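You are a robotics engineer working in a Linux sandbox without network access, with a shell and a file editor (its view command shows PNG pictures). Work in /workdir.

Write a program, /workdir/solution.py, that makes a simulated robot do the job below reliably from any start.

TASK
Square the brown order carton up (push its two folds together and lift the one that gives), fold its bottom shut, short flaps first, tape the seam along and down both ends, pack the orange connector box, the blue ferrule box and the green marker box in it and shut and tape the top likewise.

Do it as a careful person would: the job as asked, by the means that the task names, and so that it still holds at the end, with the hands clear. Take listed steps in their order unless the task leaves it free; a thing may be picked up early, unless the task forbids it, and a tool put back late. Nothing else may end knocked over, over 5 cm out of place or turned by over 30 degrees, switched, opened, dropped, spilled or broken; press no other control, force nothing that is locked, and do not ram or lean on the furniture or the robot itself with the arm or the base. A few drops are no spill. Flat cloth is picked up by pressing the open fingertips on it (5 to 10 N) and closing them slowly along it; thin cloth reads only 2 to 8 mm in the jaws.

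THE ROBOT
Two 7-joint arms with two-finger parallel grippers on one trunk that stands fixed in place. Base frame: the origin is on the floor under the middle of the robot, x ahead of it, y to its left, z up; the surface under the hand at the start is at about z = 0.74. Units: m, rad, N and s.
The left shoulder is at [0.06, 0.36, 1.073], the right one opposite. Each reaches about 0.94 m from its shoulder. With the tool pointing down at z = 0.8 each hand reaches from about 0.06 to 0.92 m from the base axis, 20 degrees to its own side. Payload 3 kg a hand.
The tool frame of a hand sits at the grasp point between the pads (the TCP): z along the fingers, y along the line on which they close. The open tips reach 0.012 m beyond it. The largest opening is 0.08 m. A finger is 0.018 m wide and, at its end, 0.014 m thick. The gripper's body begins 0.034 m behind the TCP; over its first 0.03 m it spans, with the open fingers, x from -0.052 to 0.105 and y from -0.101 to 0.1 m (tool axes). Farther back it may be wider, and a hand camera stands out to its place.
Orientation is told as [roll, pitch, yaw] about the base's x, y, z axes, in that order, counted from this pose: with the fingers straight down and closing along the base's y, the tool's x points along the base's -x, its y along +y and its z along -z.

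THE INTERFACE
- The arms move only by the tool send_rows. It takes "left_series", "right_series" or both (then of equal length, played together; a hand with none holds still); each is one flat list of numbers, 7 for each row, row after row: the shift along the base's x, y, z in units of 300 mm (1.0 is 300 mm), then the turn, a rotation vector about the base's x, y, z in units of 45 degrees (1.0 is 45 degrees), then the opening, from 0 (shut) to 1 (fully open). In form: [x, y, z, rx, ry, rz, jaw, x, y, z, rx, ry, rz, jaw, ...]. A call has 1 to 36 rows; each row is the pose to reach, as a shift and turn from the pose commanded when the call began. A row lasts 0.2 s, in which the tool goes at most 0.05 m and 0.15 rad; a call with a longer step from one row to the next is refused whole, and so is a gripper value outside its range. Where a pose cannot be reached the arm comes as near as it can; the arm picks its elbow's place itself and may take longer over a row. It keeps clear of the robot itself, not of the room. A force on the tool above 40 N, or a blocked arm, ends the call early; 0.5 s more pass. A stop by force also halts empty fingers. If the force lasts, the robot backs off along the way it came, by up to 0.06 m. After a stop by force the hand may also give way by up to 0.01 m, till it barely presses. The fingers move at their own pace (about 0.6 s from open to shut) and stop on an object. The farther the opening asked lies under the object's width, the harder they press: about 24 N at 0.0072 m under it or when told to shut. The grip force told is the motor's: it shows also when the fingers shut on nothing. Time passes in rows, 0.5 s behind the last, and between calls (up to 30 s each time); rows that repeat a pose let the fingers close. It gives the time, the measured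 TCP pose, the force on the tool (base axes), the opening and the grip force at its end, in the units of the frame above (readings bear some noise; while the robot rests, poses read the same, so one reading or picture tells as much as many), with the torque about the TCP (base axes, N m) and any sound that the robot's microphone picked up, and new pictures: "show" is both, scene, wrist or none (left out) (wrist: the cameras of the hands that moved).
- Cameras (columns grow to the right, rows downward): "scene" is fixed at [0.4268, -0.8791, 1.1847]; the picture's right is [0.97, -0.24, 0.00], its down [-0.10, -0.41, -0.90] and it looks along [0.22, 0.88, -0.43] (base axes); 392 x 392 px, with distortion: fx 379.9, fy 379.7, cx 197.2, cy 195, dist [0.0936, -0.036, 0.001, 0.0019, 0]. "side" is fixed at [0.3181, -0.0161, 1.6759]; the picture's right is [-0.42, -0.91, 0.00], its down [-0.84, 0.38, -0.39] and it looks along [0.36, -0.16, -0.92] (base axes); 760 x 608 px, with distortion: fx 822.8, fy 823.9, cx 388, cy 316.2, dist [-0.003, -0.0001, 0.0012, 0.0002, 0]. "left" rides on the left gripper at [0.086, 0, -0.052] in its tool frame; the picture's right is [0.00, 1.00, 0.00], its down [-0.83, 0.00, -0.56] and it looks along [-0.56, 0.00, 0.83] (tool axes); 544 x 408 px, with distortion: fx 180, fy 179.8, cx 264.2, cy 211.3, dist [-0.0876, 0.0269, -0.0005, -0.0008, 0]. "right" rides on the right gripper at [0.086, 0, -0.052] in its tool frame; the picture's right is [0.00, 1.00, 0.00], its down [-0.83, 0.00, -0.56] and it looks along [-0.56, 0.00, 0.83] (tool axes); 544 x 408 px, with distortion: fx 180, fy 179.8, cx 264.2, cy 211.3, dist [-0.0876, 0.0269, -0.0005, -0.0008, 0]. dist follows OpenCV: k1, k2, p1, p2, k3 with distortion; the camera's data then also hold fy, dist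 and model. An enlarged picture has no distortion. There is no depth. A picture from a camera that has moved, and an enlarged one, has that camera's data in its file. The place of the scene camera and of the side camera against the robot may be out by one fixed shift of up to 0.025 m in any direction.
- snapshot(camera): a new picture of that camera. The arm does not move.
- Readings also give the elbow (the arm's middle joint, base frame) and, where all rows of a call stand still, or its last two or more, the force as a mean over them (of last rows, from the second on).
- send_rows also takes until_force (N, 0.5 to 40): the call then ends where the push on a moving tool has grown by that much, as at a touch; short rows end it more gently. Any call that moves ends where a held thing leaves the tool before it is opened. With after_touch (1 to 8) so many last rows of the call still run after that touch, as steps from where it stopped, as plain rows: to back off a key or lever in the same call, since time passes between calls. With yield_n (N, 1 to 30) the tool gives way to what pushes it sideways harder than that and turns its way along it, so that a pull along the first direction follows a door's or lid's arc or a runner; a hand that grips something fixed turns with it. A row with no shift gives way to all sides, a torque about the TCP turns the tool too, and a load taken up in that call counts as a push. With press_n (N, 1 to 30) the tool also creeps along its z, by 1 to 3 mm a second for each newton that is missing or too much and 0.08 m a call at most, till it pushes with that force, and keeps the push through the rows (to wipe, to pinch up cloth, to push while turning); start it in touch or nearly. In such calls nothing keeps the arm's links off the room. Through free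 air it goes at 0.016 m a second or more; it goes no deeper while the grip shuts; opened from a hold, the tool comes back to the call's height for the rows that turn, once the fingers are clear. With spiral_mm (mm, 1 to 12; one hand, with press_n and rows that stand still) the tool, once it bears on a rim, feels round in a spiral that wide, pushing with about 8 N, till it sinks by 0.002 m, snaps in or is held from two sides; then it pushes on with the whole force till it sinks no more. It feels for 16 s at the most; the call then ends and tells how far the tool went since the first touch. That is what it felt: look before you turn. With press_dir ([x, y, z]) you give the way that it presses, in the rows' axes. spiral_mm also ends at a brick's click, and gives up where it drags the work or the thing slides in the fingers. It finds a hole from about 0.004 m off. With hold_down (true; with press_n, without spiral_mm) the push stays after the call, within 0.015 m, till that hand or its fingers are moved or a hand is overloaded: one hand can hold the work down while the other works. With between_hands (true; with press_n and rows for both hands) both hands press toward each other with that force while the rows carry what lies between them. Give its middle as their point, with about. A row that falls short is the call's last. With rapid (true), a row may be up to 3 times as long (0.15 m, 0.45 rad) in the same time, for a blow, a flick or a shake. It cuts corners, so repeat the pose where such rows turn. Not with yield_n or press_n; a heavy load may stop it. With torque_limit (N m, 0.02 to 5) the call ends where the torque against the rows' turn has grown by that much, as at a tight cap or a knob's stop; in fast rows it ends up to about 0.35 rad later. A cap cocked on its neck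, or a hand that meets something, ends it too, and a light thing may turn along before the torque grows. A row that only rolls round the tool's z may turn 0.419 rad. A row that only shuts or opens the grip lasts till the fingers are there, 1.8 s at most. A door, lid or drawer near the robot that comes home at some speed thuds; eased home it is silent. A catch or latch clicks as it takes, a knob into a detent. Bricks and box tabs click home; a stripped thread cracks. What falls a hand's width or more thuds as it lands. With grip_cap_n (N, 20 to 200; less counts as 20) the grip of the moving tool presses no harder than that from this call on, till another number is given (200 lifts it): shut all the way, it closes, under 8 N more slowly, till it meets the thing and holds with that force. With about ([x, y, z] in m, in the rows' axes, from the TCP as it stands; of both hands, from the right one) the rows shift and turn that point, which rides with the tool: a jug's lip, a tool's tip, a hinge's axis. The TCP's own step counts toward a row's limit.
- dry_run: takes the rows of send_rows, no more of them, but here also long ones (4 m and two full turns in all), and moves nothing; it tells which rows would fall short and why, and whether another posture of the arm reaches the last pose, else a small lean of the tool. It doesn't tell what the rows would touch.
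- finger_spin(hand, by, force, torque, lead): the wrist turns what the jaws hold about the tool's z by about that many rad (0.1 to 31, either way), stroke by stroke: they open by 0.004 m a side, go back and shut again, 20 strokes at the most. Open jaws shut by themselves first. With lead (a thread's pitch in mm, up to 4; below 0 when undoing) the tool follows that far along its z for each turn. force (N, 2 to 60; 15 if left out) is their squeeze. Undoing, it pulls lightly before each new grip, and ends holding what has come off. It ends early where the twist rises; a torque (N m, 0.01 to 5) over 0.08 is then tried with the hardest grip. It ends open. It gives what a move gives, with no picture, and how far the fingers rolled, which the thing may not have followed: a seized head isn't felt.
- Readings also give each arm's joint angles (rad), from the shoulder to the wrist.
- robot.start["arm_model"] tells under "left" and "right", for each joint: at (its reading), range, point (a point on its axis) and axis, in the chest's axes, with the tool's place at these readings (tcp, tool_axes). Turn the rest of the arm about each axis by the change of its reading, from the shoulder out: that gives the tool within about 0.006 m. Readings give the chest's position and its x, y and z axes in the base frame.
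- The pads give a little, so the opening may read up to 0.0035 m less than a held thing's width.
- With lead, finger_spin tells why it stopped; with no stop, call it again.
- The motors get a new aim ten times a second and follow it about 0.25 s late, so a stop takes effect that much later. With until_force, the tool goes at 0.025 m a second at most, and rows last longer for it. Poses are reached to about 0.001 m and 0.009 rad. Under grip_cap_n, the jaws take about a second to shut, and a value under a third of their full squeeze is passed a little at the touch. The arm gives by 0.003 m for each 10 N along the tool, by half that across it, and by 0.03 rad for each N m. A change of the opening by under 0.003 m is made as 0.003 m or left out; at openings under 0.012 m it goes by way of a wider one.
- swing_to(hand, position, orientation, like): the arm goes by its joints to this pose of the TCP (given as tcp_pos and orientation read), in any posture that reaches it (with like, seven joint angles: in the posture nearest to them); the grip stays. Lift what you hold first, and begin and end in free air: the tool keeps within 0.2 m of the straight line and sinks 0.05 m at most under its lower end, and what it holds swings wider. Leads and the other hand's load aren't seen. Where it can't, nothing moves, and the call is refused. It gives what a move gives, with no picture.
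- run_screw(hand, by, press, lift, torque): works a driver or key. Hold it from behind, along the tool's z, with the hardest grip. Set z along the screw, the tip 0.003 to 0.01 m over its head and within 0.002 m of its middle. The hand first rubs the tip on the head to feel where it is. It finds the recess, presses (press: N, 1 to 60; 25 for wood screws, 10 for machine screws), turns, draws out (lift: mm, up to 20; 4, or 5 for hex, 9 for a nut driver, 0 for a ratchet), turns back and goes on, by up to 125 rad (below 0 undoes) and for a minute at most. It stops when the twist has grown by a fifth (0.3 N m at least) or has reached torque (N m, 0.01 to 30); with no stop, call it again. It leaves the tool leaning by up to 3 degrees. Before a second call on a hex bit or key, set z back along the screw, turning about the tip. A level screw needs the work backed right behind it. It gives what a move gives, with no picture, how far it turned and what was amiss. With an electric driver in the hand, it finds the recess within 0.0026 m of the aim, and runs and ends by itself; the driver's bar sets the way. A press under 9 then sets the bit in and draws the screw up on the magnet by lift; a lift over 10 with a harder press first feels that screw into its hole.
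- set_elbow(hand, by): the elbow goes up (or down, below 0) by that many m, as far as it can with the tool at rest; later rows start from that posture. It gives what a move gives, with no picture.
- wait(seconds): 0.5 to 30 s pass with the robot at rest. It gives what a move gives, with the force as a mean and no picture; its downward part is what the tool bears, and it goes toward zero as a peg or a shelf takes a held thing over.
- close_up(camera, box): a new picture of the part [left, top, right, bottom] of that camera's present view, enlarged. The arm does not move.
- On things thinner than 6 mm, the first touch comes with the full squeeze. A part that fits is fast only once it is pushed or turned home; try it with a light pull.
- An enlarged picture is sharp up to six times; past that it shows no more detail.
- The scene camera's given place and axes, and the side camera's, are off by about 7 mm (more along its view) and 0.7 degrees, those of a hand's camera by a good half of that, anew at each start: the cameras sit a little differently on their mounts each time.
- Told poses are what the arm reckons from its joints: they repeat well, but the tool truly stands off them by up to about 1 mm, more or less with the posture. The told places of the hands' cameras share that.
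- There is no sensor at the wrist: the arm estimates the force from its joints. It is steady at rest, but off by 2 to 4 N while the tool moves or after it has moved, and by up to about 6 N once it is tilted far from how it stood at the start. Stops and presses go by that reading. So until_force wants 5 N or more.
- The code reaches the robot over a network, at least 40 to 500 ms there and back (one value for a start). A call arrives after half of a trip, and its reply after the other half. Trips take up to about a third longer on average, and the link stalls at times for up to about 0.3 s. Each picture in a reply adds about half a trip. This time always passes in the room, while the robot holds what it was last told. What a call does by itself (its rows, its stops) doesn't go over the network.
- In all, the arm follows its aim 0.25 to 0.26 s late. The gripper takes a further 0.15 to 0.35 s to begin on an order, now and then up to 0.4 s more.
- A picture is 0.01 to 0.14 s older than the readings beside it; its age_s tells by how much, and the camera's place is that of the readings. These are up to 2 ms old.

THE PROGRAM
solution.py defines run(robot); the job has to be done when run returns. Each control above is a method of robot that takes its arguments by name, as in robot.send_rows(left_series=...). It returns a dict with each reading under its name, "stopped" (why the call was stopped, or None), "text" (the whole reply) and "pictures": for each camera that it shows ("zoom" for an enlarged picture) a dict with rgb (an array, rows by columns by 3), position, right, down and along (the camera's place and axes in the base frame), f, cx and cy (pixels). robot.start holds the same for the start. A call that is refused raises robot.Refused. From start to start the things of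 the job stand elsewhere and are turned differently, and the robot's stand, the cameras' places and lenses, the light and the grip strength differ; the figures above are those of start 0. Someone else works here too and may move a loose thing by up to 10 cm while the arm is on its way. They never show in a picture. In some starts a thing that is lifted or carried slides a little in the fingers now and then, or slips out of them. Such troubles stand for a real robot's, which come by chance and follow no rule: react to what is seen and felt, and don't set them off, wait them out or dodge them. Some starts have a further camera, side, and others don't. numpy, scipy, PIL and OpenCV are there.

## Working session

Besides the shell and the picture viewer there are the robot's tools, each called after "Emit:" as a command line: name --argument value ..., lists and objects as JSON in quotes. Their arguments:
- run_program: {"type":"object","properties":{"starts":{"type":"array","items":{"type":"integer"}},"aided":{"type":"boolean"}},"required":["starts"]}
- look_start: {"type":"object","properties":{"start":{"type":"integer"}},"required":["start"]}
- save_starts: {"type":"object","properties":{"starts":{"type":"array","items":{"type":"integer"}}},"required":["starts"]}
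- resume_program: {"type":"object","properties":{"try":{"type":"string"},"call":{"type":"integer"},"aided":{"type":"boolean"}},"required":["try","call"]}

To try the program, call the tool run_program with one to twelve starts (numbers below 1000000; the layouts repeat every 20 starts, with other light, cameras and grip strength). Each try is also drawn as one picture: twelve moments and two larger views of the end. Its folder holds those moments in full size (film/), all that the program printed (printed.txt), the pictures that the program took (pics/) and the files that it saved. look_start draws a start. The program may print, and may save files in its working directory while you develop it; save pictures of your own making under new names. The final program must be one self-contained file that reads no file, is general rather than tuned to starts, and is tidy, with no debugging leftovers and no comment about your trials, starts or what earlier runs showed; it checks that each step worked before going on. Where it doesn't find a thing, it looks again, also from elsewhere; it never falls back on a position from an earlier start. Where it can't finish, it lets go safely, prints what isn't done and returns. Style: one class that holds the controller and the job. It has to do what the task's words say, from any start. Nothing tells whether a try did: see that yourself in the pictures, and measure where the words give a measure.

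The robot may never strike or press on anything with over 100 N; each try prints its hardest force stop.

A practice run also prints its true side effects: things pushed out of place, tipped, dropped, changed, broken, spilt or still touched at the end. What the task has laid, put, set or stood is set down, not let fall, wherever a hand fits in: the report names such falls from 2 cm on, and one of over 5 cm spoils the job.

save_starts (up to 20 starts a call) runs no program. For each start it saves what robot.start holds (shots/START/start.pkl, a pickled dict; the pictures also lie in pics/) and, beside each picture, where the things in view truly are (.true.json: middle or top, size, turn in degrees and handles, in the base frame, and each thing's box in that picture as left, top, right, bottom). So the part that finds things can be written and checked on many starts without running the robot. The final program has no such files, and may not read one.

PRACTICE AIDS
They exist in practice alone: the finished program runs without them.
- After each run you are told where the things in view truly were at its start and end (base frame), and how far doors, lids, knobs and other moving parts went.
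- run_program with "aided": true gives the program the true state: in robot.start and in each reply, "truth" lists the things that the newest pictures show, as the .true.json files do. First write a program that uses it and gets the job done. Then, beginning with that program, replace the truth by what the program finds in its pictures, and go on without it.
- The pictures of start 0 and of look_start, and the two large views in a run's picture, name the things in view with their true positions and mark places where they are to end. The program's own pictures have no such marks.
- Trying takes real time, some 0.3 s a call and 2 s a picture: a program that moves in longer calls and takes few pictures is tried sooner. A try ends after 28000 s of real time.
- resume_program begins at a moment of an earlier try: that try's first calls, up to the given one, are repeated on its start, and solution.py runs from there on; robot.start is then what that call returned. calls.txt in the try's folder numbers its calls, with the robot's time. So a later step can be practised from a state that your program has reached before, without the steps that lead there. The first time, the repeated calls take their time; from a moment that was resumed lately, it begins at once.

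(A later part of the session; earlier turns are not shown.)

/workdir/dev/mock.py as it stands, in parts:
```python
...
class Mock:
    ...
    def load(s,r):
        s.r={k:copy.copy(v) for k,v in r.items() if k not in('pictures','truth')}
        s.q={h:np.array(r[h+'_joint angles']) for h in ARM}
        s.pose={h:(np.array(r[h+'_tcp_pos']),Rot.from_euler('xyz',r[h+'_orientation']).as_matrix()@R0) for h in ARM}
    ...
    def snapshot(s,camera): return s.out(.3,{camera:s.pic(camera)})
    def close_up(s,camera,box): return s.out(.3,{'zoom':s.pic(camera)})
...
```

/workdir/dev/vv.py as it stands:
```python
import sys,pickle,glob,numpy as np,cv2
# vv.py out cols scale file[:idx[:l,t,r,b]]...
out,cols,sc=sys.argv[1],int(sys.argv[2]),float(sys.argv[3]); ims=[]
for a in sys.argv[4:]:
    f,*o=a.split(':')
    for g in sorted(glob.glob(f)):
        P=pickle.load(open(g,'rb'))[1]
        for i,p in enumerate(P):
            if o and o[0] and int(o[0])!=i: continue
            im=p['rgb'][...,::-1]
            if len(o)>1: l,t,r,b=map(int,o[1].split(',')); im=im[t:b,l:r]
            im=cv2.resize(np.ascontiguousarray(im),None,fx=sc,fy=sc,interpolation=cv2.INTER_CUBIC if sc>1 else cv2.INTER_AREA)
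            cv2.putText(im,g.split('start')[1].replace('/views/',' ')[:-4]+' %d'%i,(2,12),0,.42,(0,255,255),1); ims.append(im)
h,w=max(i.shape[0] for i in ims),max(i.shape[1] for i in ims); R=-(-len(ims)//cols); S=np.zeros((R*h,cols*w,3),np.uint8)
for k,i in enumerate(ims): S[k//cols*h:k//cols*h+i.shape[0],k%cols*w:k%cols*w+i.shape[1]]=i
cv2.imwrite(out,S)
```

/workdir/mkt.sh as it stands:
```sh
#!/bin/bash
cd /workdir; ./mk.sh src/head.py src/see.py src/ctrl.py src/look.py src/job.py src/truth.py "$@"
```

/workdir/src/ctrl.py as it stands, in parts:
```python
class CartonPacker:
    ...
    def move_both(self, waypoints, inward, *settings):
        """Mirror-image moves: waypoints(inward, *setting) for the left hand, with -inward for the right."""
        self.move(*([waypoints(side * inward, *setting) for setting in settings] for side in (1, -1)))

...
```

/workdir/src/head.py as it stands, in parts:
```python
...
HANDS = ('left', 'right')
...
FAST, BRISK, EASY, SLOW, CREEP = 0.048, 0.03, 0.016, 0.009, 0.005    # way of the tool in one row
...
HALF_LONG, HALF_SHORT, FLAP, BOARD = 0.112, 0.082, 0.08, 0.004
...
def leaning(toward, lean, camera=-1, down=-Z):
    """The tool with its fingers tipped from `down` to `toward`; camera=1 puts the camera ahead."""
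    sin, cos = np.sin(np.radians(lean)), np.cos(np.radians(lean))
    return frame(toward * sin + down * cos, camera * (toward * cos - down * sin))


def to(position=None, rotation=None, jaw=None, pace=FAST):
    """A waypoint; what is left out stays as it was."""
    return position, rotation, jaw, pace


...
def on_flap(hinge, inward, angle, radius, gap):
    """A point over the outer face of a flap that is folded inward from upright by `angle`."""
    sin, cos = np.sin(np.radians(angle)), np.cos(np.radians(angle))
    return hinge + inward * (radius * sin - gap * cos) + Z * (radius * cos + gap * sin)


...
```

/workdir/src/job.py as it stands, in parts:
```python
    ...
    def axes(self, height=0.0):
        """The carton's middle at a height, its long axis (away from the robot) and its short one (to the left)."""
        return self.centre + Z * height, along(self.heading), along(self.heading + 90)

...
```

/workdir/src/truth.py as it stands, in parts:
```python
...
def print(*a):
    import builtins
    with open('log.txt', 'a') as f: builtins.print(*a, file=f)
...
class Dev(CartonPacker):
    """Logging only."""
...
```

```bash
cd /workdir; S=3 ./lgs 200 22 | head -16; S=13 ./lgs 200 16; S=17 ./lgs 170 34; python dev/vv.py v.png 3 0.9 'runs/045_start3/views/01[5-8]_seek*' 'runs/045_start13/views/02[78]_seek*'
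```

```text
/workdir/runs/045_start3
#58 t122 overlook<find_carton |l p[0.45 0.29 1.156] |r p[0.449 -0.05 1.156] 
 V13 carton [0.489 0.119] 12.2 d[-11. -1.] 0.2 err[0.5 -1.8] 0.3 age0 [-15. -0. -2. 0. -0.] cpu0.1
 flaps [0. -2. 0. 0.] ftf=1 lw=75 
#61 t130 fold_bottom<<module> |l p[0.626 0.148 0.89] e[-1.7 -1.2 1.1] |r p[0.352 0.09 0.891] e[1.4 0.5 2.1] F[3. 1. 5.] 
#62 t133 fold_bottom<<module> |l p[0.654 0.154 1.031] |r p[0.324 0.083 1.031] 
#63 t141 press_long_flaps<fold_bottom |l p[0.469 0.213 1.052] |r p[0.509 0.024 1.053] 
#64 t144 overlook<find_carton |l p[0.439 0.289 1.155] |r p[0.439 -0.05 1.156] 
 V14 carton [0.489 0.119] 12.0 d[0. -1.] -0.2 err[0.2 -0.9] -0.2 age0 [-3. 90. 44. 90. 43.] cpu0.1
 flaps [90. 44. 90. 43.] kbf=43 ktf=1 fbf=43 ftf=1 lbf=90 lw=88 rbf=90 
#68 t150 tape_near_half<tape |r p[0.45 -0.28 1.08] 
#70 t157 hold_flaps<tape_near_half |l p[0.586 0.138 0.938] e[0.7 -0.7 4.2] F[-2. -1. 13.] 
#71 t159 over_gun<take_gun |r p[0.412 -0.441 0.938] 
 V15 gun side 1 err [74. 9.8] 153.7 z0.769 tilt0 age0
#73 t164 over_gun<take_gun |r p[0.57 -0.41 0.937] 
 V16 gun side -1 err [6.8 -12.1] 50.4 z0.769 tilt0 age0
/workdir/runs/045_start13
#118 t258 minding_gun<__exit__ |l p[0.452 0.279 1.085] e[2.4 -1.4 4.6] |r p[0.45 -0.281 1.08] 
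 V24 gun side 1 err [1.9 1.5] 0.5 z0.769 tilt0 age0
#120 t261 over_gun<gun_is_home |r p[0.358 -0.365 0.938] 
 V25 gun side 1 err [70.7 11.1] 136.3 z0.769 tilt0 age0
#122 t265 over_gun<gun_is_home |r p[0.508 -0.332 0.938] 
#124 t270 seek<find_gun |r p[0.403 -0.328 1.08] 
 V27 gun side 1 err [2.4 1.9] 0.8 z0.769 tilt0 age0
#126 t272 over_gun<gun_is_home |r p[0.359 -0.365 0.938] 
 V28 gun side -1 err [71.8 13.1] 167.4 z0.769 tilt0 age0
#128 t276 over_gun<gun_is_home |r p[0.499 -0.309 0.938] 
#129 t277 over_gun<gun_is_home |r p[0.505 -0.307 0.938] 
#131 t281 seek<find_gun |r p[0.453 -0.315 1.08] e[40.4 8. -0.3] right hand out of reach, approached as far as the arm can: row 15 (row 15: joint 2, 7 at its end (1 is at the shoulder); short by 0.003 
#132 t281 seek<find_gun |r p[0.453 -0.315 1.08] e[49.6 9.7 -0.3] right hand out of reach, approached as far as the arm can: row 15 (row 15: joint 2, 7 at its end (1 is at the shoulder); short by 0.003
#133 t283 let_go<<module> |r p[0.453 -0.315 1.12] 
#134 t286 let_go<<module> |l p[0.48 0.286 1.112] 
Stopped: row 1 steps farther than a row can; nothing moved. Not done: tape the bottom, turn the carton over, pack the boxes, fold the top, tape the top.
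/workdir/runs/045_start17
#290 t670 tape_down<tape_near_half |r p[0.291 0.071 0.961] e[1.5 0.6 -0.9] F[-7. -2. -8.] w22.0 g44 heard: snap 
#291 t673 tape_down<tape_near_half |l p[0.639 0.153 0.95] e[-0.1 1.3 -0.4] |r p[0.402 -0.077 1.039] e[2.5 1.7 -0.3] F[-2. -0. -6.] w22.0 g44 
#292 t675 lay_gun_down<tape_near_half |r p[0.377 -0.324 0.943] e[-38.5 185.8 52.3] w0.0 g22 stopped in row 7 (right hand): the held thing left the tool; the commanded pos
#293 t679 minding_gun<__exit__ |l p[0.45 0.277 1.08] e[-0.1 -2.8 -0.2] |r p[0.45 -0.282 1.08] e[-0.4 -1.7 0.2] 
 V62 gun side 1 err [1. 0.2] 0.5 z0.769 tilt0 age0
#295 t681 over_gun<gun_is_home |r p[0.314 -0.233 0.938] e[-0.1 -2.3 -0.5] 
 V63 gun side 1 err [-0.3 0.8] 0.6 z0.769 tilt0 age0
#297 t683 over_gun<take_gun |r p[0.312 -0.232 0.937] e[-0.8 -1.4 -0.6] 
 V64 gun side 1 err [-0.2 0.4] 0.6 z0.769 tilt0 age0
#299 t684 take_gun<gun_is_home |r p[0.312 -0.232 0.822] e[-0.6 -1.7 0.4] 
#300 t685 take_gun<gun_is_home |r p[0.312 -0.232 0.816] e[-0.6 -0.9 49.3] right hand out of reach, approached as far as the arm can: row 1 (row 1: the arm would meet the 
#301 t687 take_gun<gun_is_home |r p[0.312 -0.232 0.816] w0.0 g34 
#302 t689 take_gun<gun_is_home |r p[0.313 -0.23 0.866] 
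#303 t690 over_gun<take_gun |r p[0.313 -0.23 0.938] 
 V65 gun side 1 err [-0.3 0.3] 0.6 z0.769 tilt0 age0
#305 t692 take_gun<gun_is_home |r p[0.313 -0.231 0.822] 
#306 t692 take_gun<gun_is_home |r p[0.313 -0.23 0.815] e[-0.1 0.3 47.8] right hand out of reach, approached as far as the arm can: row 1 (row 1: the arm would meet the ro
#307 t694 take_gun<gun_is_home |r p[0.313 -0.231 0.815] w0.0 g34 
#308 t696 take_gun<gun_is_home |r p[0.313 -0.23 0.867] 
#309 t698 over_gun<take_gun |r p[0.313 -0.232 0.938] 
 V66 gun side 1 err [-0.5 0.3] 0.6 z0.769 tilt0 age0
#311 t700 take_gun<gun_is_home |r p[0.313 -0.231 0.823] 
#312 t701 take_gun<gun_is_home |r p[0.313 -0.231 0.816] e[0.3 0.1 49.2] right hand out of reach, approached as far as the arm can: row 1 (row 1: the arm would meet the ro
#313 t702 take_gun<gun_is_home |r p[0.313 -0.231 0.816] w0.0 g33 
#314 t704 take_gun<gun_is_home |r p[0.313 -0.231 0.867] 
#315 t706 over_gun<take_gun |r p[0.312 -0.232 0.938] 
 V67 gun side 1 err [-0.4 0.5] 0.5 z0.769 tilt0 age0
#317 t707 take_gun<gun_is_home |r p[0.313 -0.231 0.822] 
#318 t708 take_gun<gun_is_home |r p[0.313 -0.231 0.817] e[0.2 -0.3 49.7] right hand out of reach, approached as far as the arm can: row 1 (row 1: the arm would meet the r
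#319 t710 take_gun<gun_is_home |r p[0.313 -0.231 0.817] w0.0 g22 
#320 t711 take_gun<gun_is_home |r p[0.313 -0.23 0.867] 
#321 t715 let_go<<module> |r p[0.312 -0.231 1.1] e[-1.5 -0.2 -0.2] 
#322 t718 let_go<<module> |l p[0.477 0.285 1.108] 
Stopped: could not take the tape gun. Not done: tape the top.
```

View /workdir/v.png

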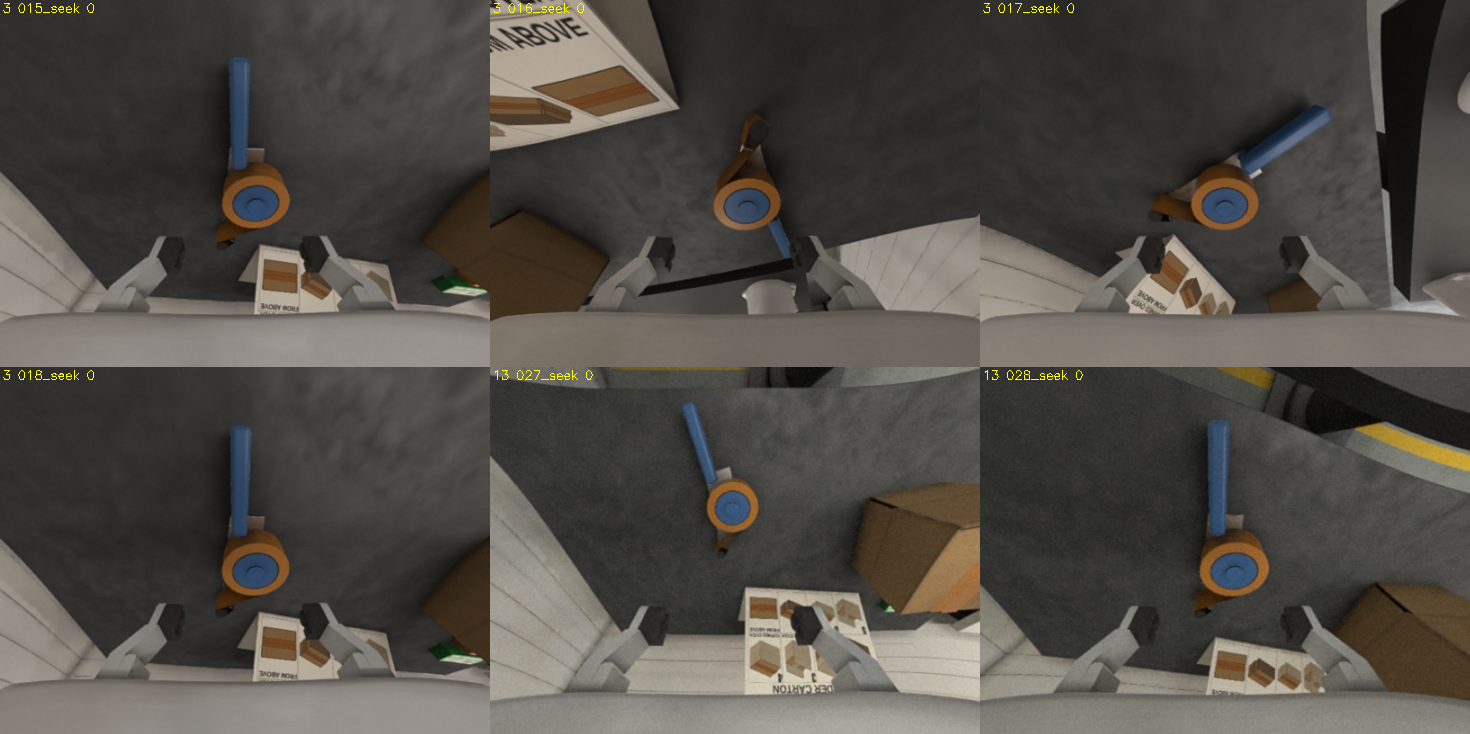

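```bash
cd /workdir; cat dev/slips.py; grep -H 'left the tool' runs/*/log.txt | sed 's/runs.//; s/.log.txt//; s/  */ /g; s/the held thing.*//; s/e\[[^]]*\]//; s/M\[[^]]*\]//' | cut -c1-170; grep '#300' runs/045_start17/log.txt | cut -c1-400; python - <<'E'
import pickle
for i in (300,292): print(pickle.load(open('/workdir/runs/045_start17/rep/%d.pkl'%i,'rb'))[1]['text'][:1500])
E
```

```text
import pickle,sys,glob,os,numpy as np
for d in sorted(glob.glob('/workdir/runs/*')):
    fs=sorted(glob.glob(d+'/rep/*.pkl'),key=lambda f:int(os.path.basename(f)[:-4]))
    if not fs or int(os.path.basename(d)[:3])<int(sys.argv[1]): continue
    held={}; out=[]
    for f in fs:
        live=not os.path.islink(f)
        try: n,r=pickle.load(open(f,'rb'))
        except Exception: continue
        if not isinstance(r,dict) or 't' not in r: continue
        for h in('left','right'):
            w,g=r[h+'_grip_width'],r[h+'_grasp_force']
            slip='left the tool' in (r['stopped'] or '') and h in r['stopped']
            if w>.015 and g>10 and not slip:
                if h not in held: held[h]=(r['t'],w)
            elif h in held:
                if live: out.append('%s w%.3f %.1fs%s'%(h[0],held[h][1],r['t']-held[h][0],' SLIP w%.3f g%.0f z%.2f'%(w,g,r[h+'_tcp_pos'][2]) if slip else ''))
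                del held[h]
    if out: print(os.path.basename(d),' | '.join(out))
022_start4: stop: stopped in row 4 (left hand): 
030_start12: stop: stopped in row 10 (right hand): 
032_start12: stop: stopped in row 7 (right hand): 
033_start12: stop: stopped in row 1 (right hand): 
034_start32: stop: stopped in row 5 (left hand): 
037_start32: stop: stopped in row 36 (right hand): 
039_start12:#10 t14 park_box<clear_work_place |l p[0.757 0.146 0.812]  w0.0 g28  stopped in row 5 (left hand): 
039_start17:#18 t37 park_box<clear_work_place |l p[0.339 0.228 0.816]  w0.0 g34  stopped in row 3 (left hand): 
042_start12:#26 t36 park_box<clear_work_place |l p[0.604 0.12 0.816]  stopped in row 5 (left hand): 
042_start12:#191 t419 pack<<module> |l p[0.636 0.322 0.949]  stopped in row 6 (left hand): 
042_start17:#20 t29 park_box<clear_work_place |l p[0.482 0.161 0.82 ]  w0.0 g22  stopped in row 4 (left hand): 
045_start13:#117 t255 tape_along<tape_near_half |r p[ 0.407 -0.287 0.932]  w0.0 g28  stopped in row 8 (right hand): 
045_start17:#20 t31 carry_box<park_box |l p[0.481 0.163 0.819]  stopped in row 4 (left hand): 
045_start17:#85 t181 tape_along<tape_near_half |r p[ 0.405 -0.337 0.942]  w0.0 g32  stopped in row 8 (right hand): 
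045_start17:#155 t337 tape_along<tape_near_half |r p[ 0.402 -0.395 0.902]  w0.0 g32  stopped in row 6 (right hand): 
045_start17:#243 t542 carry_box<pack_box |l p[0.724 0.327 0.943]  stopped in row 5 (left hand): 
045_start17:#292 t675 lay_gun_down<tape_near_half |r p[ 0.377 -0.324 0.943]  w0.0 g22  stopped in row 7 (right hand): 
#300 t685 take_gun<gun_is_home |r p[ 0.312 -0.232  0.816] e[-0.6 -0.9 49.3] right hand out of reach, approached as far as the arm can: row 1 (row 1: the arm would meet the robot's body; short by 0.008 m and 0.0 rad) 
t: 685.4
left_tcp_pos: [0.4502, 0.2781, 1.0798]
left_orientation: [0.005, -0.787, -2.92]
left_contact_force: [-1.3, 0.6, -1.2]
left_moment: [-0.03, -0.04, 0.06]
left_grip_width: 0.0798
left_grasp_force: 0.0
left_joint angles: [-0.539, 0.035, 0.627, 2.014, 0.216, 1.852, -2.845]
left_elbow: [0.151, 0.3579, 1.3871]
right_tcp_pos: [0.3125, -0.2315, 0.8163]
right_orientation: [0.0, 0.003, -0.725]
right_contact_force: [0.1, -0.4, -1.5]
right_moment: [-0.12, 0.02, 0.05]
right_grip_width: 0.0476
right_grasp_force: 0.0
right_joint angles: [1.532, -0.115, -1.272, 3.035, -0.649, 0.178, 1.628]
right_elbow: [0.138, -0.3749, 1.39]
right hand out of reach, approached as far as the arm can: row 1 (row 1: the arm would meet the robot's body; short by 0.008 m and 0.0 rad)
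right joints allow a turn about the tool's z of: [0.349, 0.0]
chest position: [-0.0, 0.0003, 1.073]
chest axes: [[1.0, 0.0, 0.0], [0.0, 1.0, -0.0003], [0.0, 0.0003, 1.0]]
t: 675.4
left_tcp_pos: [0.639, 0.1524, 0.9495]
left_orientation: [0.005, -0.787, -2.92]
left_contact_force: [-0.4, 0.4, -2.1]
left_moment: [-0.08, 0.1, -0.07]
left_grip_width: 0.0798
left_grasp_force: 0.2
left_joint angles: [-0.127, 0.911, 0.578, 1.147, -0.01, 1.85, -2.505]
left_elbow: [0.3549, 0.3529, 1.2121]
right_tcp_pos: [0.3767, -0.3235, 0.9426]
right_orientation: [0.534, 0.459, -0.162]
right_contact_force: [0.4, -1.5, -2.0]
right_moment: [0.35, 0.18, 0.09]
right_grip_width: 0.0
right_grasp_force: 21.5
right_joint angles: [0.983, -0.586, -1.206, 2.73, 0.045, 1.033, 0.211]
right_elbow: [0.0411, -0.528, 1.3531]
right joints allow a turn about the tool's z of: [2.094, -4.538]
chest position: [0.0001, 0.0001, 1.0731]
chest axes: [[1.0, -0.0001, -0.0001], [0.0001, 1.0, -0.0001], [0.0001, 0.0001, 1.0]]
stopped in row 7 (right hand): the held thing left the tool; the commanded pose is now the measured one
```

```bash
cd /workdir; ls runs/045_start4/film runs/045_start4 | head -40; python - <<'E'
import pickle
for i in (146,):
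    r=pickle.load(open('/workdir/runs/045_start4/rep/%d.pkl'%i,'rb'))[1]; print(r['text'][:1500]); print(r.get('truth'))
E
tail -8 runs/045_start4/calls.txt; grep -h 'between False' runs/045*/log.txt; for s in 17 3 4 13 10 5; do echo $s $(grep -o 'carton \[.*\] [-0-9.]* d\[[^]]*\]' runs/045_start$s/log.txt | sed 's/.* d//' | tr -d ' ' | tr '\n' ' '); done
```

```text
runs/045_start4:
calls.txt
film
film.png
log.txt
pics
printed.txt
rep
solution.py
views

runs/045_start4/film:
00_0s.png
01_18s.png
02_43s.png
03_61s.png
04_80s.png
05_112s.png
06_138s.png
07_182s.png
08_214s.png
09_254s.png
10_313s.png
11_356s.png
t: 349.9
left_tcp_pos: [0.4406, 0.1953, 0.909]
left_orientation: [0.003, -0.384, -1.318]
left_contact_force: [2.9, -2.1, 3.0]
left_moment: [-0.07, 0.08, -0.03]
left_grip_width: 0.0798
left_grasp_force: 0.1
left_joint angles: [0.798, -0.143, -0.4, 2.765, 0.754, 0.361, -1.613]
left_elbow: [0.1042, 0.361, 1.3969]
right_tcp_pos: [0.4844, 0.0264, 0.9095]
right_orientation: [0.002, -0.379, 1.824]
right_contact_force: [0.7, 2.2, 1.0]
right_moment: [-0.09, 0.07, 0.08]
right_grip_width: 0.0798
right_grasp_force: 0.0
right_joint angles: [0.588, 0.267, 0.106, 2.213, 0.597, 0.581, -1.627]
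right_elbow: [0.19, -0.262, 1.3561]
left joints allow a turn about the tool's z of: [3.316, -3.665]
right joints allow a turn about the tool's z of: [3.84, -2.094]
chest position: [0.0, -0.0001, 1.0729]
chest axes: [[1.0, 0.0, 0.0], [0.0, 1.0, 0.0001], [0.0, -0.0001, 1.0]]
stops so far: 1, the hardest at 40 N
stopped in row 22 (left hand): the force on the tool passed its limit at 40 N (the readings are from after the stop); the commanded pose is now the measured one
[{'name': 'brown order carton', 'centre': [0.487, 0.033, 0.792], 'size': [0.22, 0.101, 0.004], 'yaw': -165.0, 'tilt': 90, 'foot_top_z': [0.742, 0.843]}, {'name': 'orange connector box', 'centre': [0.639, 0.324, 0.76], 'size': [0.09, 0.052, 0.04], 'yaw': 90.0, 'tilt': 0, 'foot_top_z': [0.74, 0.78]}, {'name': 'brown order carton inside', 'top': [0.466, 0.112, 0.748], 'size': [0.208, 0.148], 'yaw': -165.0}, {'name': 'blue ferrule box', 'centre': [0.8, 0.327, 0.758], 'size': [0.08, 0.05, 0.036], 'yaw': 90.0, 'tilt': 0, 'foot_top_z': [0.74, 0.776]}, {'name': 'green marker box', 'centre': [0.719, 0.325, 0.756], 'size': [0.1, 0.048, 0.032], 'yaw': -90.0, 'tilt': 0, 'foot_top_z': [0.74, 0.772]}, {'name': 'brown order carton back top flap', 'centre': [0.437, 0.201, 0.882], 'handles': [[0.434, 0.209, 0.913]], 'moves': 'turns', 'axis': [0.97, 0.25, 0.0], 'pivot': [0.439, 0.19, 0.843], 'now': -16.0, 'shut_open': [90.0, 0.0]}, {'name': 'brown order carton front top flap', 'centre': [0.49, 0.022, 0.882], 'handles': [[0.492, 0.013, 0.913]], 'moves': 'turns', 'axis': [-0.97, -0.25, 0.0], 'pivot': [0.487, 0.033, 0.843], 'now': -16.4, 'shut_open': [90.0, 0.0]}, {'name': 'brown order carton back wall', 'centre': [0.439, 0.19, 0.792], 'moves': 'turns', 'axis': [0.0, 0.0, -1.0], 'pivot': [0.334, 0.16, 0.792], 'now': 92.4, 'shut_open':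 [90.0, 0.0]}, {'name': 'brown order carton right top flap', 'centre': [0.355, 0.083, 0.88], 'handles': [[0.355, 0.083, 0.912]], 'moves': 'turns', 'axis': [-0.29, 0.96, 0.0], 'pivot': [0.355, 0.083, 0.839], 'now': 0.0, 'shut_open': [90.0, 0.0]}, {'name': 'brown order carton left top flap', 'centre': [0.571, 0.14, 0.88], 'handles': [[0.571, 0.14, 0.912]], 'moves': 'turns', 'axis': [0.29, -0.96, 0.0], 'pivot': [0.571, 0.14, 0.839], 'now': 0.0, 'shut_open': [90.0, 0.0]}, {'name': 'brown order carton back bottom flap', 'centre': [0.45, 0.151, 0.742], 'handles': [[0.423, 0.11, 0.742]], 'moves': 'turns', 'axis': [-0.97, -0.25, 0.0], 'pivot': [0.439, 0.19, 0.742], 'now': 90.1, 'shut_open': [90.0, 0.0]}, {'name': 'brown order carton front bottom flap', 'centre': [0.477, 0.073, 0.742], 'handles': [[0.503, 0.113, 0.742]], 'moves': 'turns', 'axis': [0.97, 0.25, 0.0], 'pivot': [0.487, 0.033, 0.742], 'now': 90.2, 'shut_open': [90.0, 0.0]}, {'name': 'brown order carton right wall', 'centre': [0.355, 0.084, 0.792], 'moves': 'turns', 'axis': [0.0, 0.0, -1.0], 'pivot': [0.38, 0.007, 0.792], 'now': 87.6, 'shut_open': [90.0, 0.0]}, {'name': 'brown order carton left wall', 'centre': [0.571, 0.14, 0.792], 'moves': 'turns', 'axis': [0.0, 0.0, -1.0], 'pivot': [0.546, 0.216, 0.792], 'now': 87.6, 'shut_open': [90.0, 0.0]}, {'name': 'brown order carton right bottom flap', 'centre': [0.394, 0.095, 0.746], 'handles': [[0.432, 0.08, 0.746]], 'moves': 'turns', 'axis': [0.29, -0.96, 0.0], 'pivot': [0.355, 0.083, 0.746], 'now': 89.9, 'shut_open': [90.0, 0.0]}, {'name': 'brown order carton left bottom flap', 'centre': [0.532, 0.128, 0.746], 'handles': [[0.494, 0.143, 0.746]], 'moves': 'turns', 'axis': [-0.29, 0.96, 0.0], 'pivot': [0.571, 0.14, 0.746], 'now': 89.9, 'shut_open': [90.0, 0.0]}]
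141 337.3 s send_rows
142 340.4 s send_rows
143 344.4 s send_rows
144 344.5 s snapshot
145 344.7 s snapshot
146 349.9 s send_rows
147 353.1 s send_rows
148 356.3 s send_rows
17 [-1.-43.] [-8.0.] [-13.1.] [1.-0.] [1.0.] [6.0.] [5.0.] [1.-0.] [1.-0.] [4.4.] [-1.5.] [1.2.] [-0.0.] [0.-0.] [-0.4.] [-1.-0.]
3 [0.-45.] [-8.-0.] [-11.-1.] [0.-1.]
4 [-2.-44.] [-9.-1.] [-15.-1.] [-3.-1.] [4.1.] [3.-0.] [-2.-0.] [3.2.] [-2.1.]
13 [-1.-40.] [-9.1.] [-12.2.] [-1.2.] [4.10.] [1.-0.] [-1.2.]
10 [-3.-45.] [-12.-0.] [-18.-0.] [-4.-1.] [-2.-4.] [3.-1.] [-2.-1.] [-2.-2.] [3.-2.] [-3.-1.] [-1.-2.] [-3.-1.] [-1.-0.] [-1.3.] [-2.-1.] [1.4.] [-1.-2.] [-1.-1.] [2.2.]
5 [1.-43.] [-10.2.] [-15.1.] [-3.-1.] [3.-0.] [-1.-1.] [-1.-1.] [2.1.] [-2.2.] [-1.-1.] [-2.-0.] [-1.-0.] [-1.7.] [-4.-2.] [1.1.] [2.-1.] [-1.0.] [0.1.] [0.4.]
```

View /workdir/runs/045_start4/film.png

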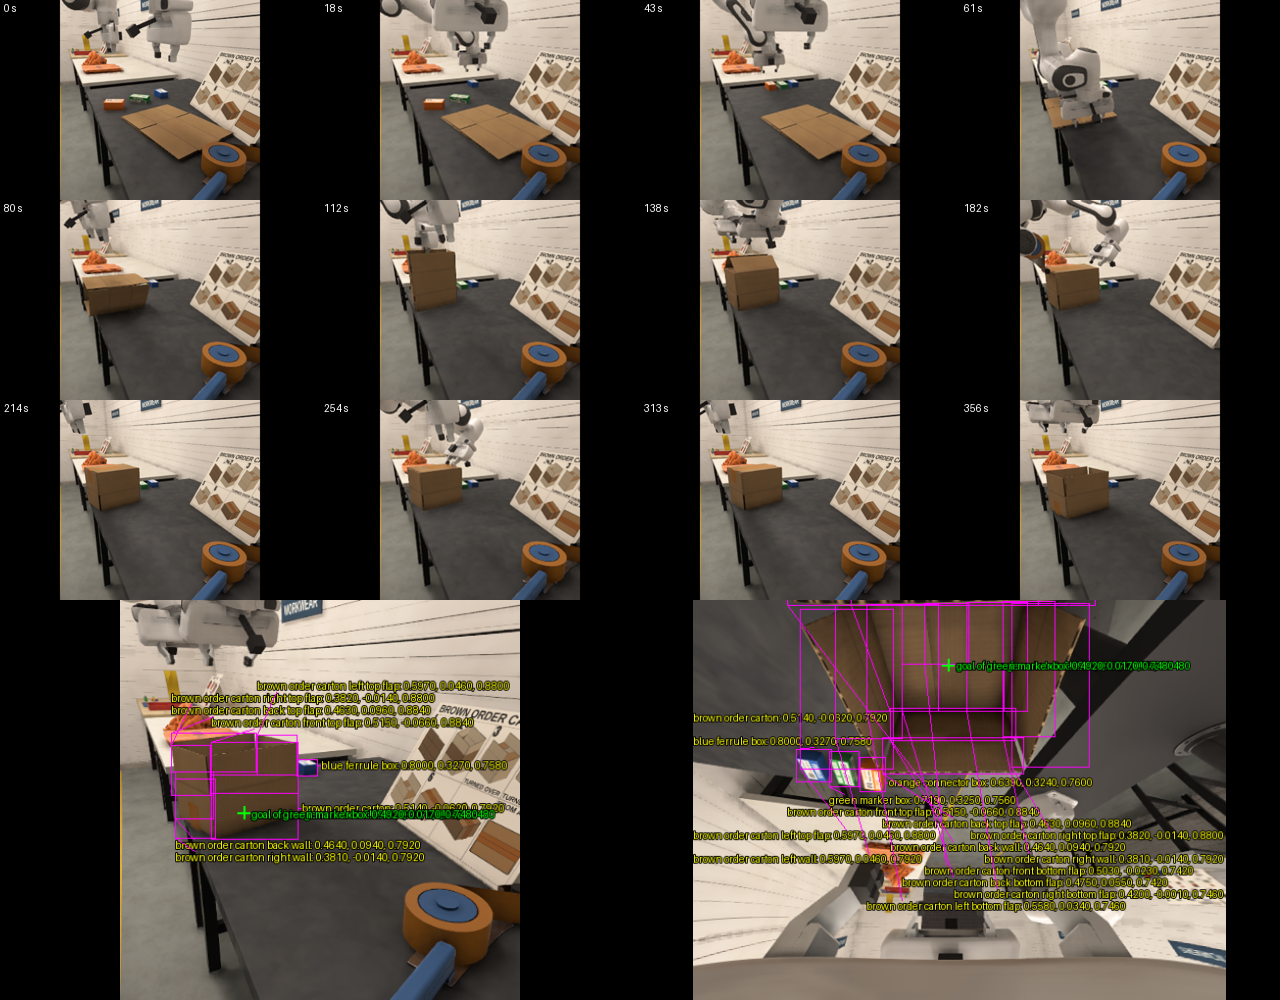

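```bash
cd /workdir; cat > dev/y1.py <<'E'

def _spread(s):
    def inside(half, inward, angle, radius, gap=0.0125, pace=SLOW):
        hinge = s.centre + Z * (s.height - 0.006) - inward * half
        return to(on_flap(hinge, inward, angle, radius, -gap), leaning(inward, 22), 1, pace)
    way = [(0, 0.13, 0.028, FAST), (0, 0.066, 0.028, BRISK), (0, 0.066), (-10, 0.065), (-20, 0.065), (-30, 0.063), (-45, 0.06)]
    _, ahead, left = s.axes()
    for w in way:
        try: s.move_both(partial(inside, HALF_SHORT), -left, w)
        finally:
            print(w, *(np.round(s.reading[h + '_joint angles'], 2) for h in HANDS), s.reading['left_contact_force'], s.reading['right_contact_force'])
            s.robot.snapshot(camera='scene'); s.robot.snapshot(camera='left')
    raise SystemError
Dev.spread_top = _spread
E
R="'045_start4',145" ./mkt.sh dev/y1.py; for s in 17 10 5 4; do python - <<E
import pickle,re
n=[int(l.split()[0][1:]) for l in open('/workdir/runs/045_start$s/log.txt') if 'spread_top' in l][0]
r=pickle.load(open('/workdir/runs/045_start$s/rep/%d.pkl'%(n-1),'rb'))[1]; r=pickle.load(open('/workdir/runs/045_start$s/rep/%d.pkl'%(n-3),'rb'))[1]; print($s,r['left_joint angles'],r['right_joint angles'])
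E
done
```

```text
17 [0.093, -0.686, 0.145, 2.726, 0.077, 0.922, 0.18] [0.476, -0.323, 0.265, 2.419, -0.052, 0.918, 0.759]
10 [0.087, -0.684, 0.155, 2.724, 0.073, 0.93, 0.178] [0.469, -0.325, 0.267, 2.426, -0.042, 0.904, 0.757]
5 [0.075, -0.681, 0.166, 2.721, 0.093, 0.923, 0.168] [0.466, -0.326, 0.276, 2.424, -0.045, 0.911, 0.752]
4 [0.08, -0.691, 0.157, 2.73, 0.096, 0.923, 0.162] [0.464, -0.325, 0.281, 2.423, -0.054, 0.913, 0.763]
```

Emit:
resume_program --try "045_start4" --call 145 --aided true

```text
start 4: the program ran to its end; ended at 364 s after 17 calls; force stops 1, the hardest at 40 N; side effects: none; picture: runs/046_start4/film.png
truly, at the start (base frame, m): brown order carton middle [0.61, -0.179, 0.742], turned -79.0 degrees; orange connector box middle [0.464, 0.026, 0.76], turned 154.0 degrees; brown order carton inside top [0.567, -0.188, 0.823], turned -79.0 degrees; blue ferrule box middle [0.75, 0.095, 0.758], turned 93.0 degrees; green marker box middle [0.61, 0.067, 0.756], turned -43.0 degrees; brown order carton back bottom flap middle [0.552, -0.353, 0.751], turned to 0.0 degrees (shut 90.0, open 0.0); brown order carton right bottom flap middle [0.561, -0.382, 0.745], turned to -0.0 degrees (shut 90.0, open 0.0); brown order carton back wall middle [0.641, -0.336, 0.751], turned to 178.0 degrees (shut 90.0, open 0.0); brown order carton front bottom flap middle [0.521, -0.197, 0.742], turned to 0.0 degrees (shut 90.0, open 0.0); blue tape gun middle [0.593, -0.562, 0.769], turned 22.0 degrees; brown order carton left bottom flap middle [0.519, -0.166, 0.748], turned to 0.0 degrees (shut 90.0, open 0.0); brown order carton back top flap middle [0.731, -0.318, 0.751], turned to 0.0 degrees (shut 90.0, open 0.0); brown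 order carton right top flap middle [0.733, -0.348, 0.745], turned to -0.0 degrees (shut 90.0, open 0.0); brown order carton left wall middle [0.605, -0.149, 0.748], turned to 2.0 degrees (shut 90.0, open 0.0); brown order carton front top flap middle [0.7, -0.161, 0.742], turned to 0.0 degrees (shut 90.0, open 0.0); brown order carton left top flap middle [0.69, -0.132, 0.748], turned to 0.0 degrees (shut 90.0, open 0.0)
truly, at the end (base frame, m): brown order carton middle [0.5, -0.026, 0.792], turned -166.0 degrees; orange connector box middle [0.639, 0.324, 0.76], turned 90.0 degrees; brown order carton inside top [0.48, 0.053, 0.748], turned -166.0 degrees; blue ferrule box middle [0.8, 0.327, 0.758], turned 90.0 degrees; green marker box middle [0.719, 0.325, 0.756], turned -90.0 degrees; brown order carton front top flap middle [0.501, -0.03, 0.884], turned to -4.8 degrees (shut 90.0, open 0.0); brown order carton back top flap middle [0.453, 0.133, 0.884], turned to -3.3 degrees (shut 90.0, open 0.0); brown order carton left top flap middle [0.585, 0.079, 0.88], turned to 0.0 degrees (shut 90.0, open 0.0); brown order carton right top flap middle [0.368, 0.025, 0.88], turned to 0.0 degrees (shut 90.0, open 0.0); brown order carton back wall middle [0.454, 0.131, 0.792], turned to 92.4 degrees (shut 90.0, open 0.0); brown order carton left wall middle [0.585, 0.079, 0.792], turned to 87.6 degrees (shut 90.0, open 0.0); brown order carton right wall middle [0.368, 0.025, 0.792], turned to 87.6 degrees (shut 90.0, open 0.0); brown order carton front bottom flap middle [0.49, 0.013, 0.742], turned to 90.2 degrees (shut 90.0, open 0.0); brown order carton left bottom flap middle [0.546, 0.068, 0.746], turned to 89.9 degrees (shut 90.0, open 0.0); brown order carton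 right bottom flap middle [0.407, 0.036, 0.746], turned to 89.9 degrees (shut 90.0, open 0.0); brown order carton back bottom flap middle [0.464, 0.091, 0.742], turned to 90.1 degrees (shut 90.0, open 0.0)
truly, parts that move: brown order carton back bottom flap turns from 90 (shut) to 0 (open) degrees: 0 at the start, -0.3 to 90.3 on the way, 90.1 at the end; brown order carton right bottom flap turns from 90 (shut) to 0 (open) degrees: -0 at the start, -0 to 165.5 on the way, 89.9 at the end; brown order carton back wall turns from 90 (shut) to 0 (open) degrees: 178 at the start, 90.3 to 178 on the way, 92.4 at the end; brown order carton front bottom flap turns from 90 (shut) to 0 (open) degrees: 0 at the start, -0.3 to 90.3 on the way, 90.2 at the end; brown order carton left bottom flap turns from 90 (shut) to 0 (open) degrees: 0 at the start, 0 to 166.5 on the way, 89.9 at the end; brown order carton back top flap turns from 90 (shut) to 0 (open) degrees: 0 at the start, -15.4 to 2.2 on the way, -3.3 at the end; brown order carton right top flap turns from 90 (shut) to 0 (open) degrees: -0 at the start, -0 to -0 on the way, 0 at the end; brown order carton left wall turns from 90 (shut) to 0 (open) degrees: 2 at the start, 2 to 89.7 on the way, 87.6 at the end
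```

```bash
cd /workdir; ./lgs 220 30; ls runs/046_start4/pics | tail -8; ./vw 4 390 390 'pics/*scene.png'
```

```text
/workdir/runs/046_start4
======== live from here 145
 V27 carton [0.463 0.111] 14.6 d[-2. 1.] -2.7 err[0.2 -1.2] 0.1 age0 [2. 2. 2. -1. 3.] cpu0.1
 flaps [2. 2. -1. 3.] kbf=90 ktf=1 fbf=90 ftf=1 lbf=90 lw=88 rbf=90 
#146 t351 _spread<pack |l p[0.449 0.163 0.972] |r p[0.476 0.059 0.972] 
(0, 0.13, 0.028, 0.048) [0.72 -0.27 -0.3 2.71 0.47 0.49 -1.29] [0.6 0.18 0.14 2.15 0.51 0.69 -1.47] [0.6, 1.4, 1.8] [1.1, 0.2, -2.0]
#149 t353 _spread<pack |l p[0.45 0.163 0.908] |r p[0.476 0.059 0.909] 
(0, 0.066, 0.028, 0.03) [0.84 -0.08 -0.37 2.7 0.8 0.36 -1.58] [0.63 0.3 0.12 2.17 0.59 0.56 -1.57] [2.7, 0.2, 1.7] [1.4, -0.6, -0.8]
#152 t354 _spread<pack |l p[0.445 0.178 0.908] |r p[0.48 0.044 0.908] 
(0, 0.066) [0.82 -0.11 -0.38 2.73 0.78 0.36 -1.6] [0.61 0.29 0.11 2.19 0.6 0.57 -1.6] [2.4, -2.8, 0.7] [0.7, 1.6, -0.9]
#155 t355 _spread<pack |l p[0.442 0.188 0.908] F[2. -5. 1.] |r p[0.482 0.034 0.909] e[-0.7 1.5 0.6] 
(-10, 0.065) [0.81 -0.13 -0.39 2.75 0.76 0.36 -1.6] [0.6 0.28 0.11 2.21 0.6 0.57 -1.62] [1.6, -4.6, 1.3] [0.2, 4.3, -1.9]
#158 t357 _spread<pack |l p[0.441 0.194 0.91] e[1.6 -5.8 2.1] |r p[0.484 0.027 0.91] e[-1.7 5.7 2.6] stopped in row 2 (left hand): the force on the tool passed its limit at 40 N (the readings are from after the 
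(-20, 0.065) [0.79 -0.14 -0.39 2.76 0.74 0.36 -1.6] [0.59 0.27 0.11 2.22 0.6 0.58 -1.63] [2.6, -3.2, 3.8] [2.2, 2.5, -0.1]
#161 t360 let_go<<module> |r p[0.488 0.013 1.099] e[0.1 -0. -1.2] 
#162 t364 let_go<<module> |l p[0.437 0.21 1.1] 
Stopped: stopped in row 2 (left hand): the force on the tool passed its limit at 40 N (the readings are from after the stop); the commanded pose is now the measured one. Not done: pack the boxes, fold the top, tape the t
191_scene.json
191_scene.png
192_left.json
192_left.png
194_scene.json
194_scene.png
195_left.json
195_left.png
```

View /workdir/v.png

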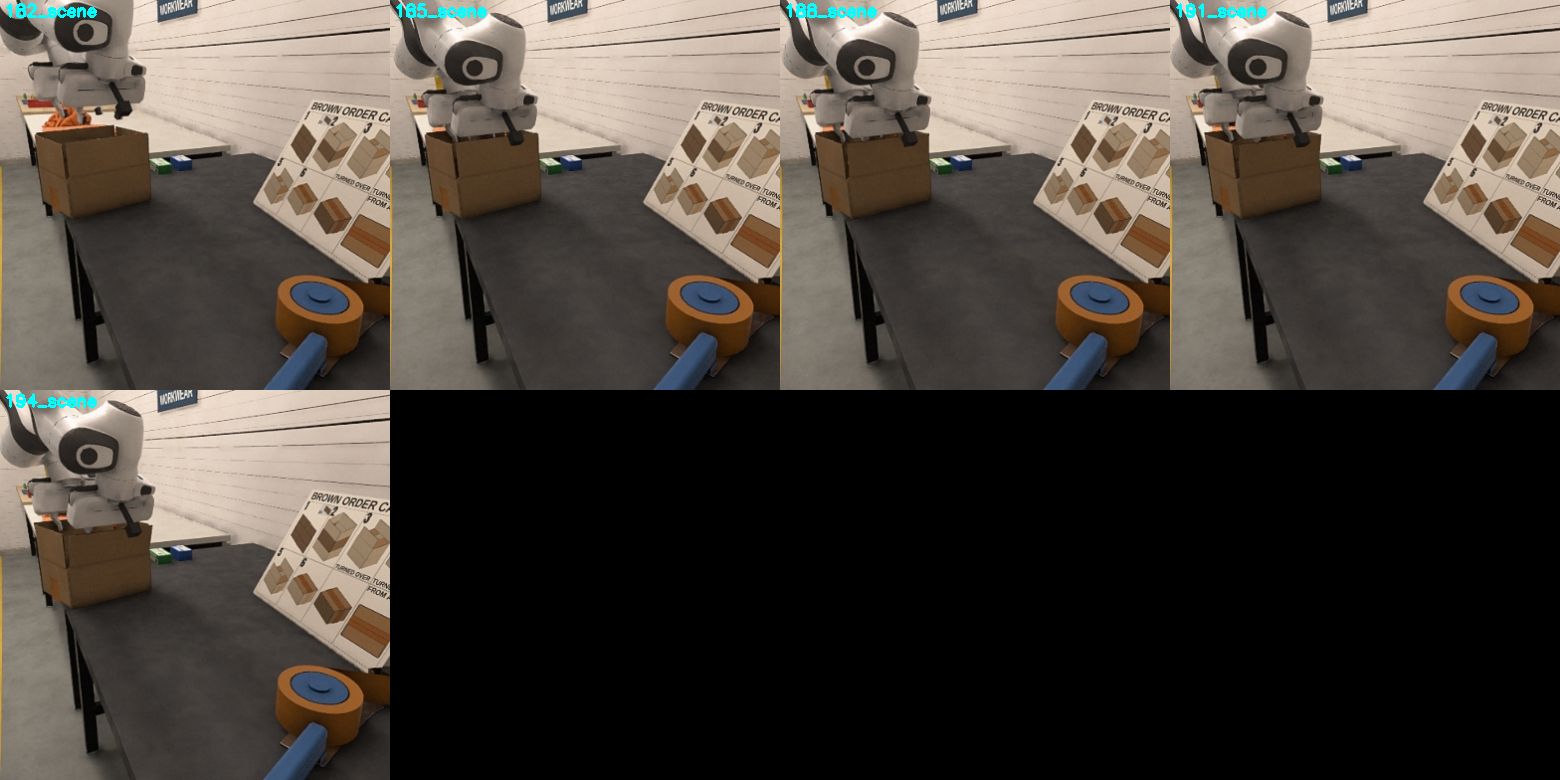

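```bash
cd /workdir; cat > dev/y1.py <<'E'

def _spread(s):
    def inside(half, inward, angle, radius, gap=0.0125, pace=SLOW):
        hinge = s.centre + Z * (s.height - 0.006) - inward * half
        return to(on_flap(hinge, inward, angle, radius, -gap), leaning(inward, 22), 1, pace)
    _, ahead, left = s.axes()
    s.move_both(partial(inside, HALF_SHORT), -left, (0, 0.13, 0.028, FAST), (0, 0.066, 0.028, BRISK), (0, 0.066), (-10, 0.065))
    for a in range(-12, -32, -2):
        try: s.move_both(partial(inside, HALF_SHORT), -left, (a, .065))
        finally:
            print(a, s.reading['left_contact_force'], s.reading['left_moment'], s.reading['right_contact_force'], s.reading['right_moment'], [s.truth['carton %s top flap' % k]['now'] for k in ('back', 'front')])
            if a == -14 or s.reading['stopped']: s.robot.close_up(camera='scene', box=[0, 70, 170, 240]); s.robot.snapshot(camera='left'); s.robot.snapshot(camera='right')
    raise SystemError
Dev.spread_top = _spread
E
R="'045_start4',145" ./mkt.sh dev/y1.py
```

```text
(no output)
```

Emit:
resume_program --try "045_start4" --call 145 --aided true

```text
start 4: the program ran to its end; ended at 361 s after 14 calls; force stops 0; side effects: oc carton back top is still touched; oc carton front top is still touched; picture: runs/047_start4/film.png
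truly, at the start (base frame, m): brown order carton middle [0.61, -0.179, 0.742], turned -79.0 degrees; orange connector box middle [0.464, 0.026, 0.76], turned 154.0 degrees; brown order carton inside top [0.567, -0.188, 0.823], turned -79.0 degrees; blue ferrule box middle [0.75, 0.095, 0.758], turned 93.0 degrees; green marker box middle [0.61, 0.067, 0.756], turned -43.0 degrees; brown order carton back bottom flap middle [0.552, -0.353, 0.751], turned to 0.0 degrees (shut 90.0, open 0.0); brown order carton right bottom flap middle [0.561, -0.382, 0.745], turned to -0.0 degrees (shut 90.0, open 0.0); brown order carton back wall middle [0.641, -0.336, 0.751], turned to 178.0 degrees (shut 90.0, open 0.0); brown order carton front bottom flap middle [0.521, -0.197, 0.742], turned to 0.0 degrees (shut 90.0, open 0.0); blue tape gun middle [0.593, -0.562, 0.769], turned 22.0 degrees; brown order carton left bottom flap middle [0.519, -0.166, 0.748], turned to 0.0 degrees (shut 90.0, open 0.0); brown order carton back top flap middle [0.731, -0.318, 0.751], turned to 0.0 degrees (shut 90.0, open 0.0); brown order carton right top flap middle [0.733, -0.348, 0.745], turned to -0.0 degrees (shut 90.0, open 0.0); brown order carton left wall middle [0.605, -0.149, 0.748], turned to 2.0 degrees (shut 90.0, open 0.0); brown order carton front top flap middle [0.7, -0.161, 0.742], turned to 0.0 degrees (shut 90.0, open 0.0); brown order carton left top flap middle [0.69, -0.132, 0.748], turned to 0.0 degrees (shut 90.0, open 0.0)
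truly, at the end (base frame, m): brown order carton middle [0.487, 0.033, 0.792], turned -166.0 degrees; orange connector box middle [0.639, 0.324, 0.76], turned 90.0 degrees; brown order carton inside top [0.467, 0.112, 0.748], turned -166.0 degrees; blue ferrule box middle [0.8, 0.327, 0.758], turned 90.0 degrees; green marker box middle [0.719, 0.325, 0.756], turned -90.0 degrees; brown order carton back top flap middle [0.435, 0.208, 0.879], turned to -27.7 degrees (shut 90.0, open 0.0); brown order carton front top flap middle [0.492, 0.015, 0.879], turned to -27.6 degrees (shut 90.0, open 0.0); brown order carton back wall middle [0.44, 0.19, 0.792], turned to 92.4 degrees (shut 90.0, open 0.0); brown order carton right top flap middle [0.355, 0.084, 0.88], turned to 0.0 degrees (shut 90.0, open 0.0); brown order carton left top flap middle [0.572, 0.14, 0.88], turned to 0.0 degrees (shut 90.0, open 0.0); brown order carton back bottom flap middle [0.45, 0.151, 0.742], turned to 90.1 degrees (shut 90.0, open 0.0); brown order carton front bottom flap middle [0.477, 0.073, 0.742], turned to 90.2 degrees (shut 90.0, open 0.0); brown order carton right wall middle [0.355, 0.084, 0.792], turned to 87.6 degrees (shut 90.0, open 0.0); brown order carton left wall middle [0.572, 0.14, 0.792], turned to 87.6 degrees (shut 90.0, open 0.0); brown order carton right bottom flap middle [0.394, 0.095, 0.746], turned to 89.9 degrees (shut 90.0, open 0.0); brown order carton left bottom flap middle [0.533, 0.128, 0.746], turned to 89.9 degrees (shut 90.0, open 0.0)
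truly, parts that move: brown order carton back bottom flap turns from 90 (shut) to 0 (open) degrees: 0 at the start, 0 to 90.2 on the way, 90.1 at the end; brown order carton right bottom flap turns from 90 (shut) to 0 (open) degrees: -0 at the start, -0 to 89.9 on the way, 89.9 at the end; brown order carton back wall turns from 90 (shut) to 0 (open) degrees: 178 at the start, 92.4 to 178 on the way, 92.4 at the end; brown order carton front bottom flap turns from 90 (shut) to 0 (open) degrees: 0 at the start, 0 to 90.2 on the way, 90.2 at the end; brown order carton left bottom flap turns from 90 (shut) to 0 (open) degrees: 0 at the start, 0 to 89.9 on the way, 89.9 at the end; brown order carton back top flap turns from 90 (shut) to 0 (open) degrees: 0 at the start, -27.7 to 0.8 on the way, -27.7 at the end; brown order carton right top flap turns from 90 (shut) to 0 (open) degrees: -0 at the start, -0 to -0 on the way, 0 at the end; brown order carton left wall turns from 90 (shut) to 0 (open) degrees: 2 at the start, 2 to 87.6 on the way, 87.6 at the end
```

```bash
cd /workdir; ./lgs 160 30 | grep -v '^#.*_spread'; ./vw 3 520 400 'pics/*.png'
```

```text
/workdir/runs/047_start4
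-22 [3.5, -5.3, 2.8] [0.27, 0.11, -0.04] [0.6, 5.6, -1.5] [-0.18, 0.27, 0.13] [-20.6, -20.9]
-24 [3.9, -5.9, 1.2] [0.09, 0.15, -0.09] [0.7, 4.8, -2.2] [-0.07, 0.15, 0.07] [-22.1, -22.3]
-26 [2.3, -5.9, 4.1] [0.24, 0.19, -0.03] [-0.9, 5.1, -0.6] [-0.04, 0.16, 0.06] [-23.9, -23.7]
-28 [3.9, -7.2, 3.6] [0.0, 0.01, -0.06] [-0.2, 5.9, 1.9] [0.05, 0.2, 0.05] [-25.2, -25.2]
-30 [3.3, -6.2, 5.1] [0.01, 0.06, -0.09] [0.0, 5.6, 2.3] [0.03, 0.04, 0.07] [-27.7, -27.6]
Traceback ^^^^^^^^^
 File "solution.py", line 1164, in run
 (Blind if MOCK else Dev)(robot).run()
 ~~~~~~~~~~~~~~~~~~~~~~~~~~~~~~~~~~~^^
 File "solution.py", line 1043, in run
 step()
 ~~~~^^
 File "solution.py", line 837, in pack
 self.repeat(self.spread_top, 'the top flaps do not stay spread')
 ~~~~~~~~~~~^^^^^^^^^^^^^^^^^^^^^^^^^^^^^^^^^^^^^^^^^^^^^^^^^^^^^
 File "solution.py", line 1011, in repeat
 if not any(step() for _ in range(tries)):
 ~~~^^^^^^^^^^^^^^^^^^^^^^^^^^^^^^
 File "solution.py", line 1011, in <genexpr>
 if not any(step() for _ in range(tries)):
 ~~~~^^
 File "solution.py", line 1177, in _spread
 raise SystemError
SystemError
```

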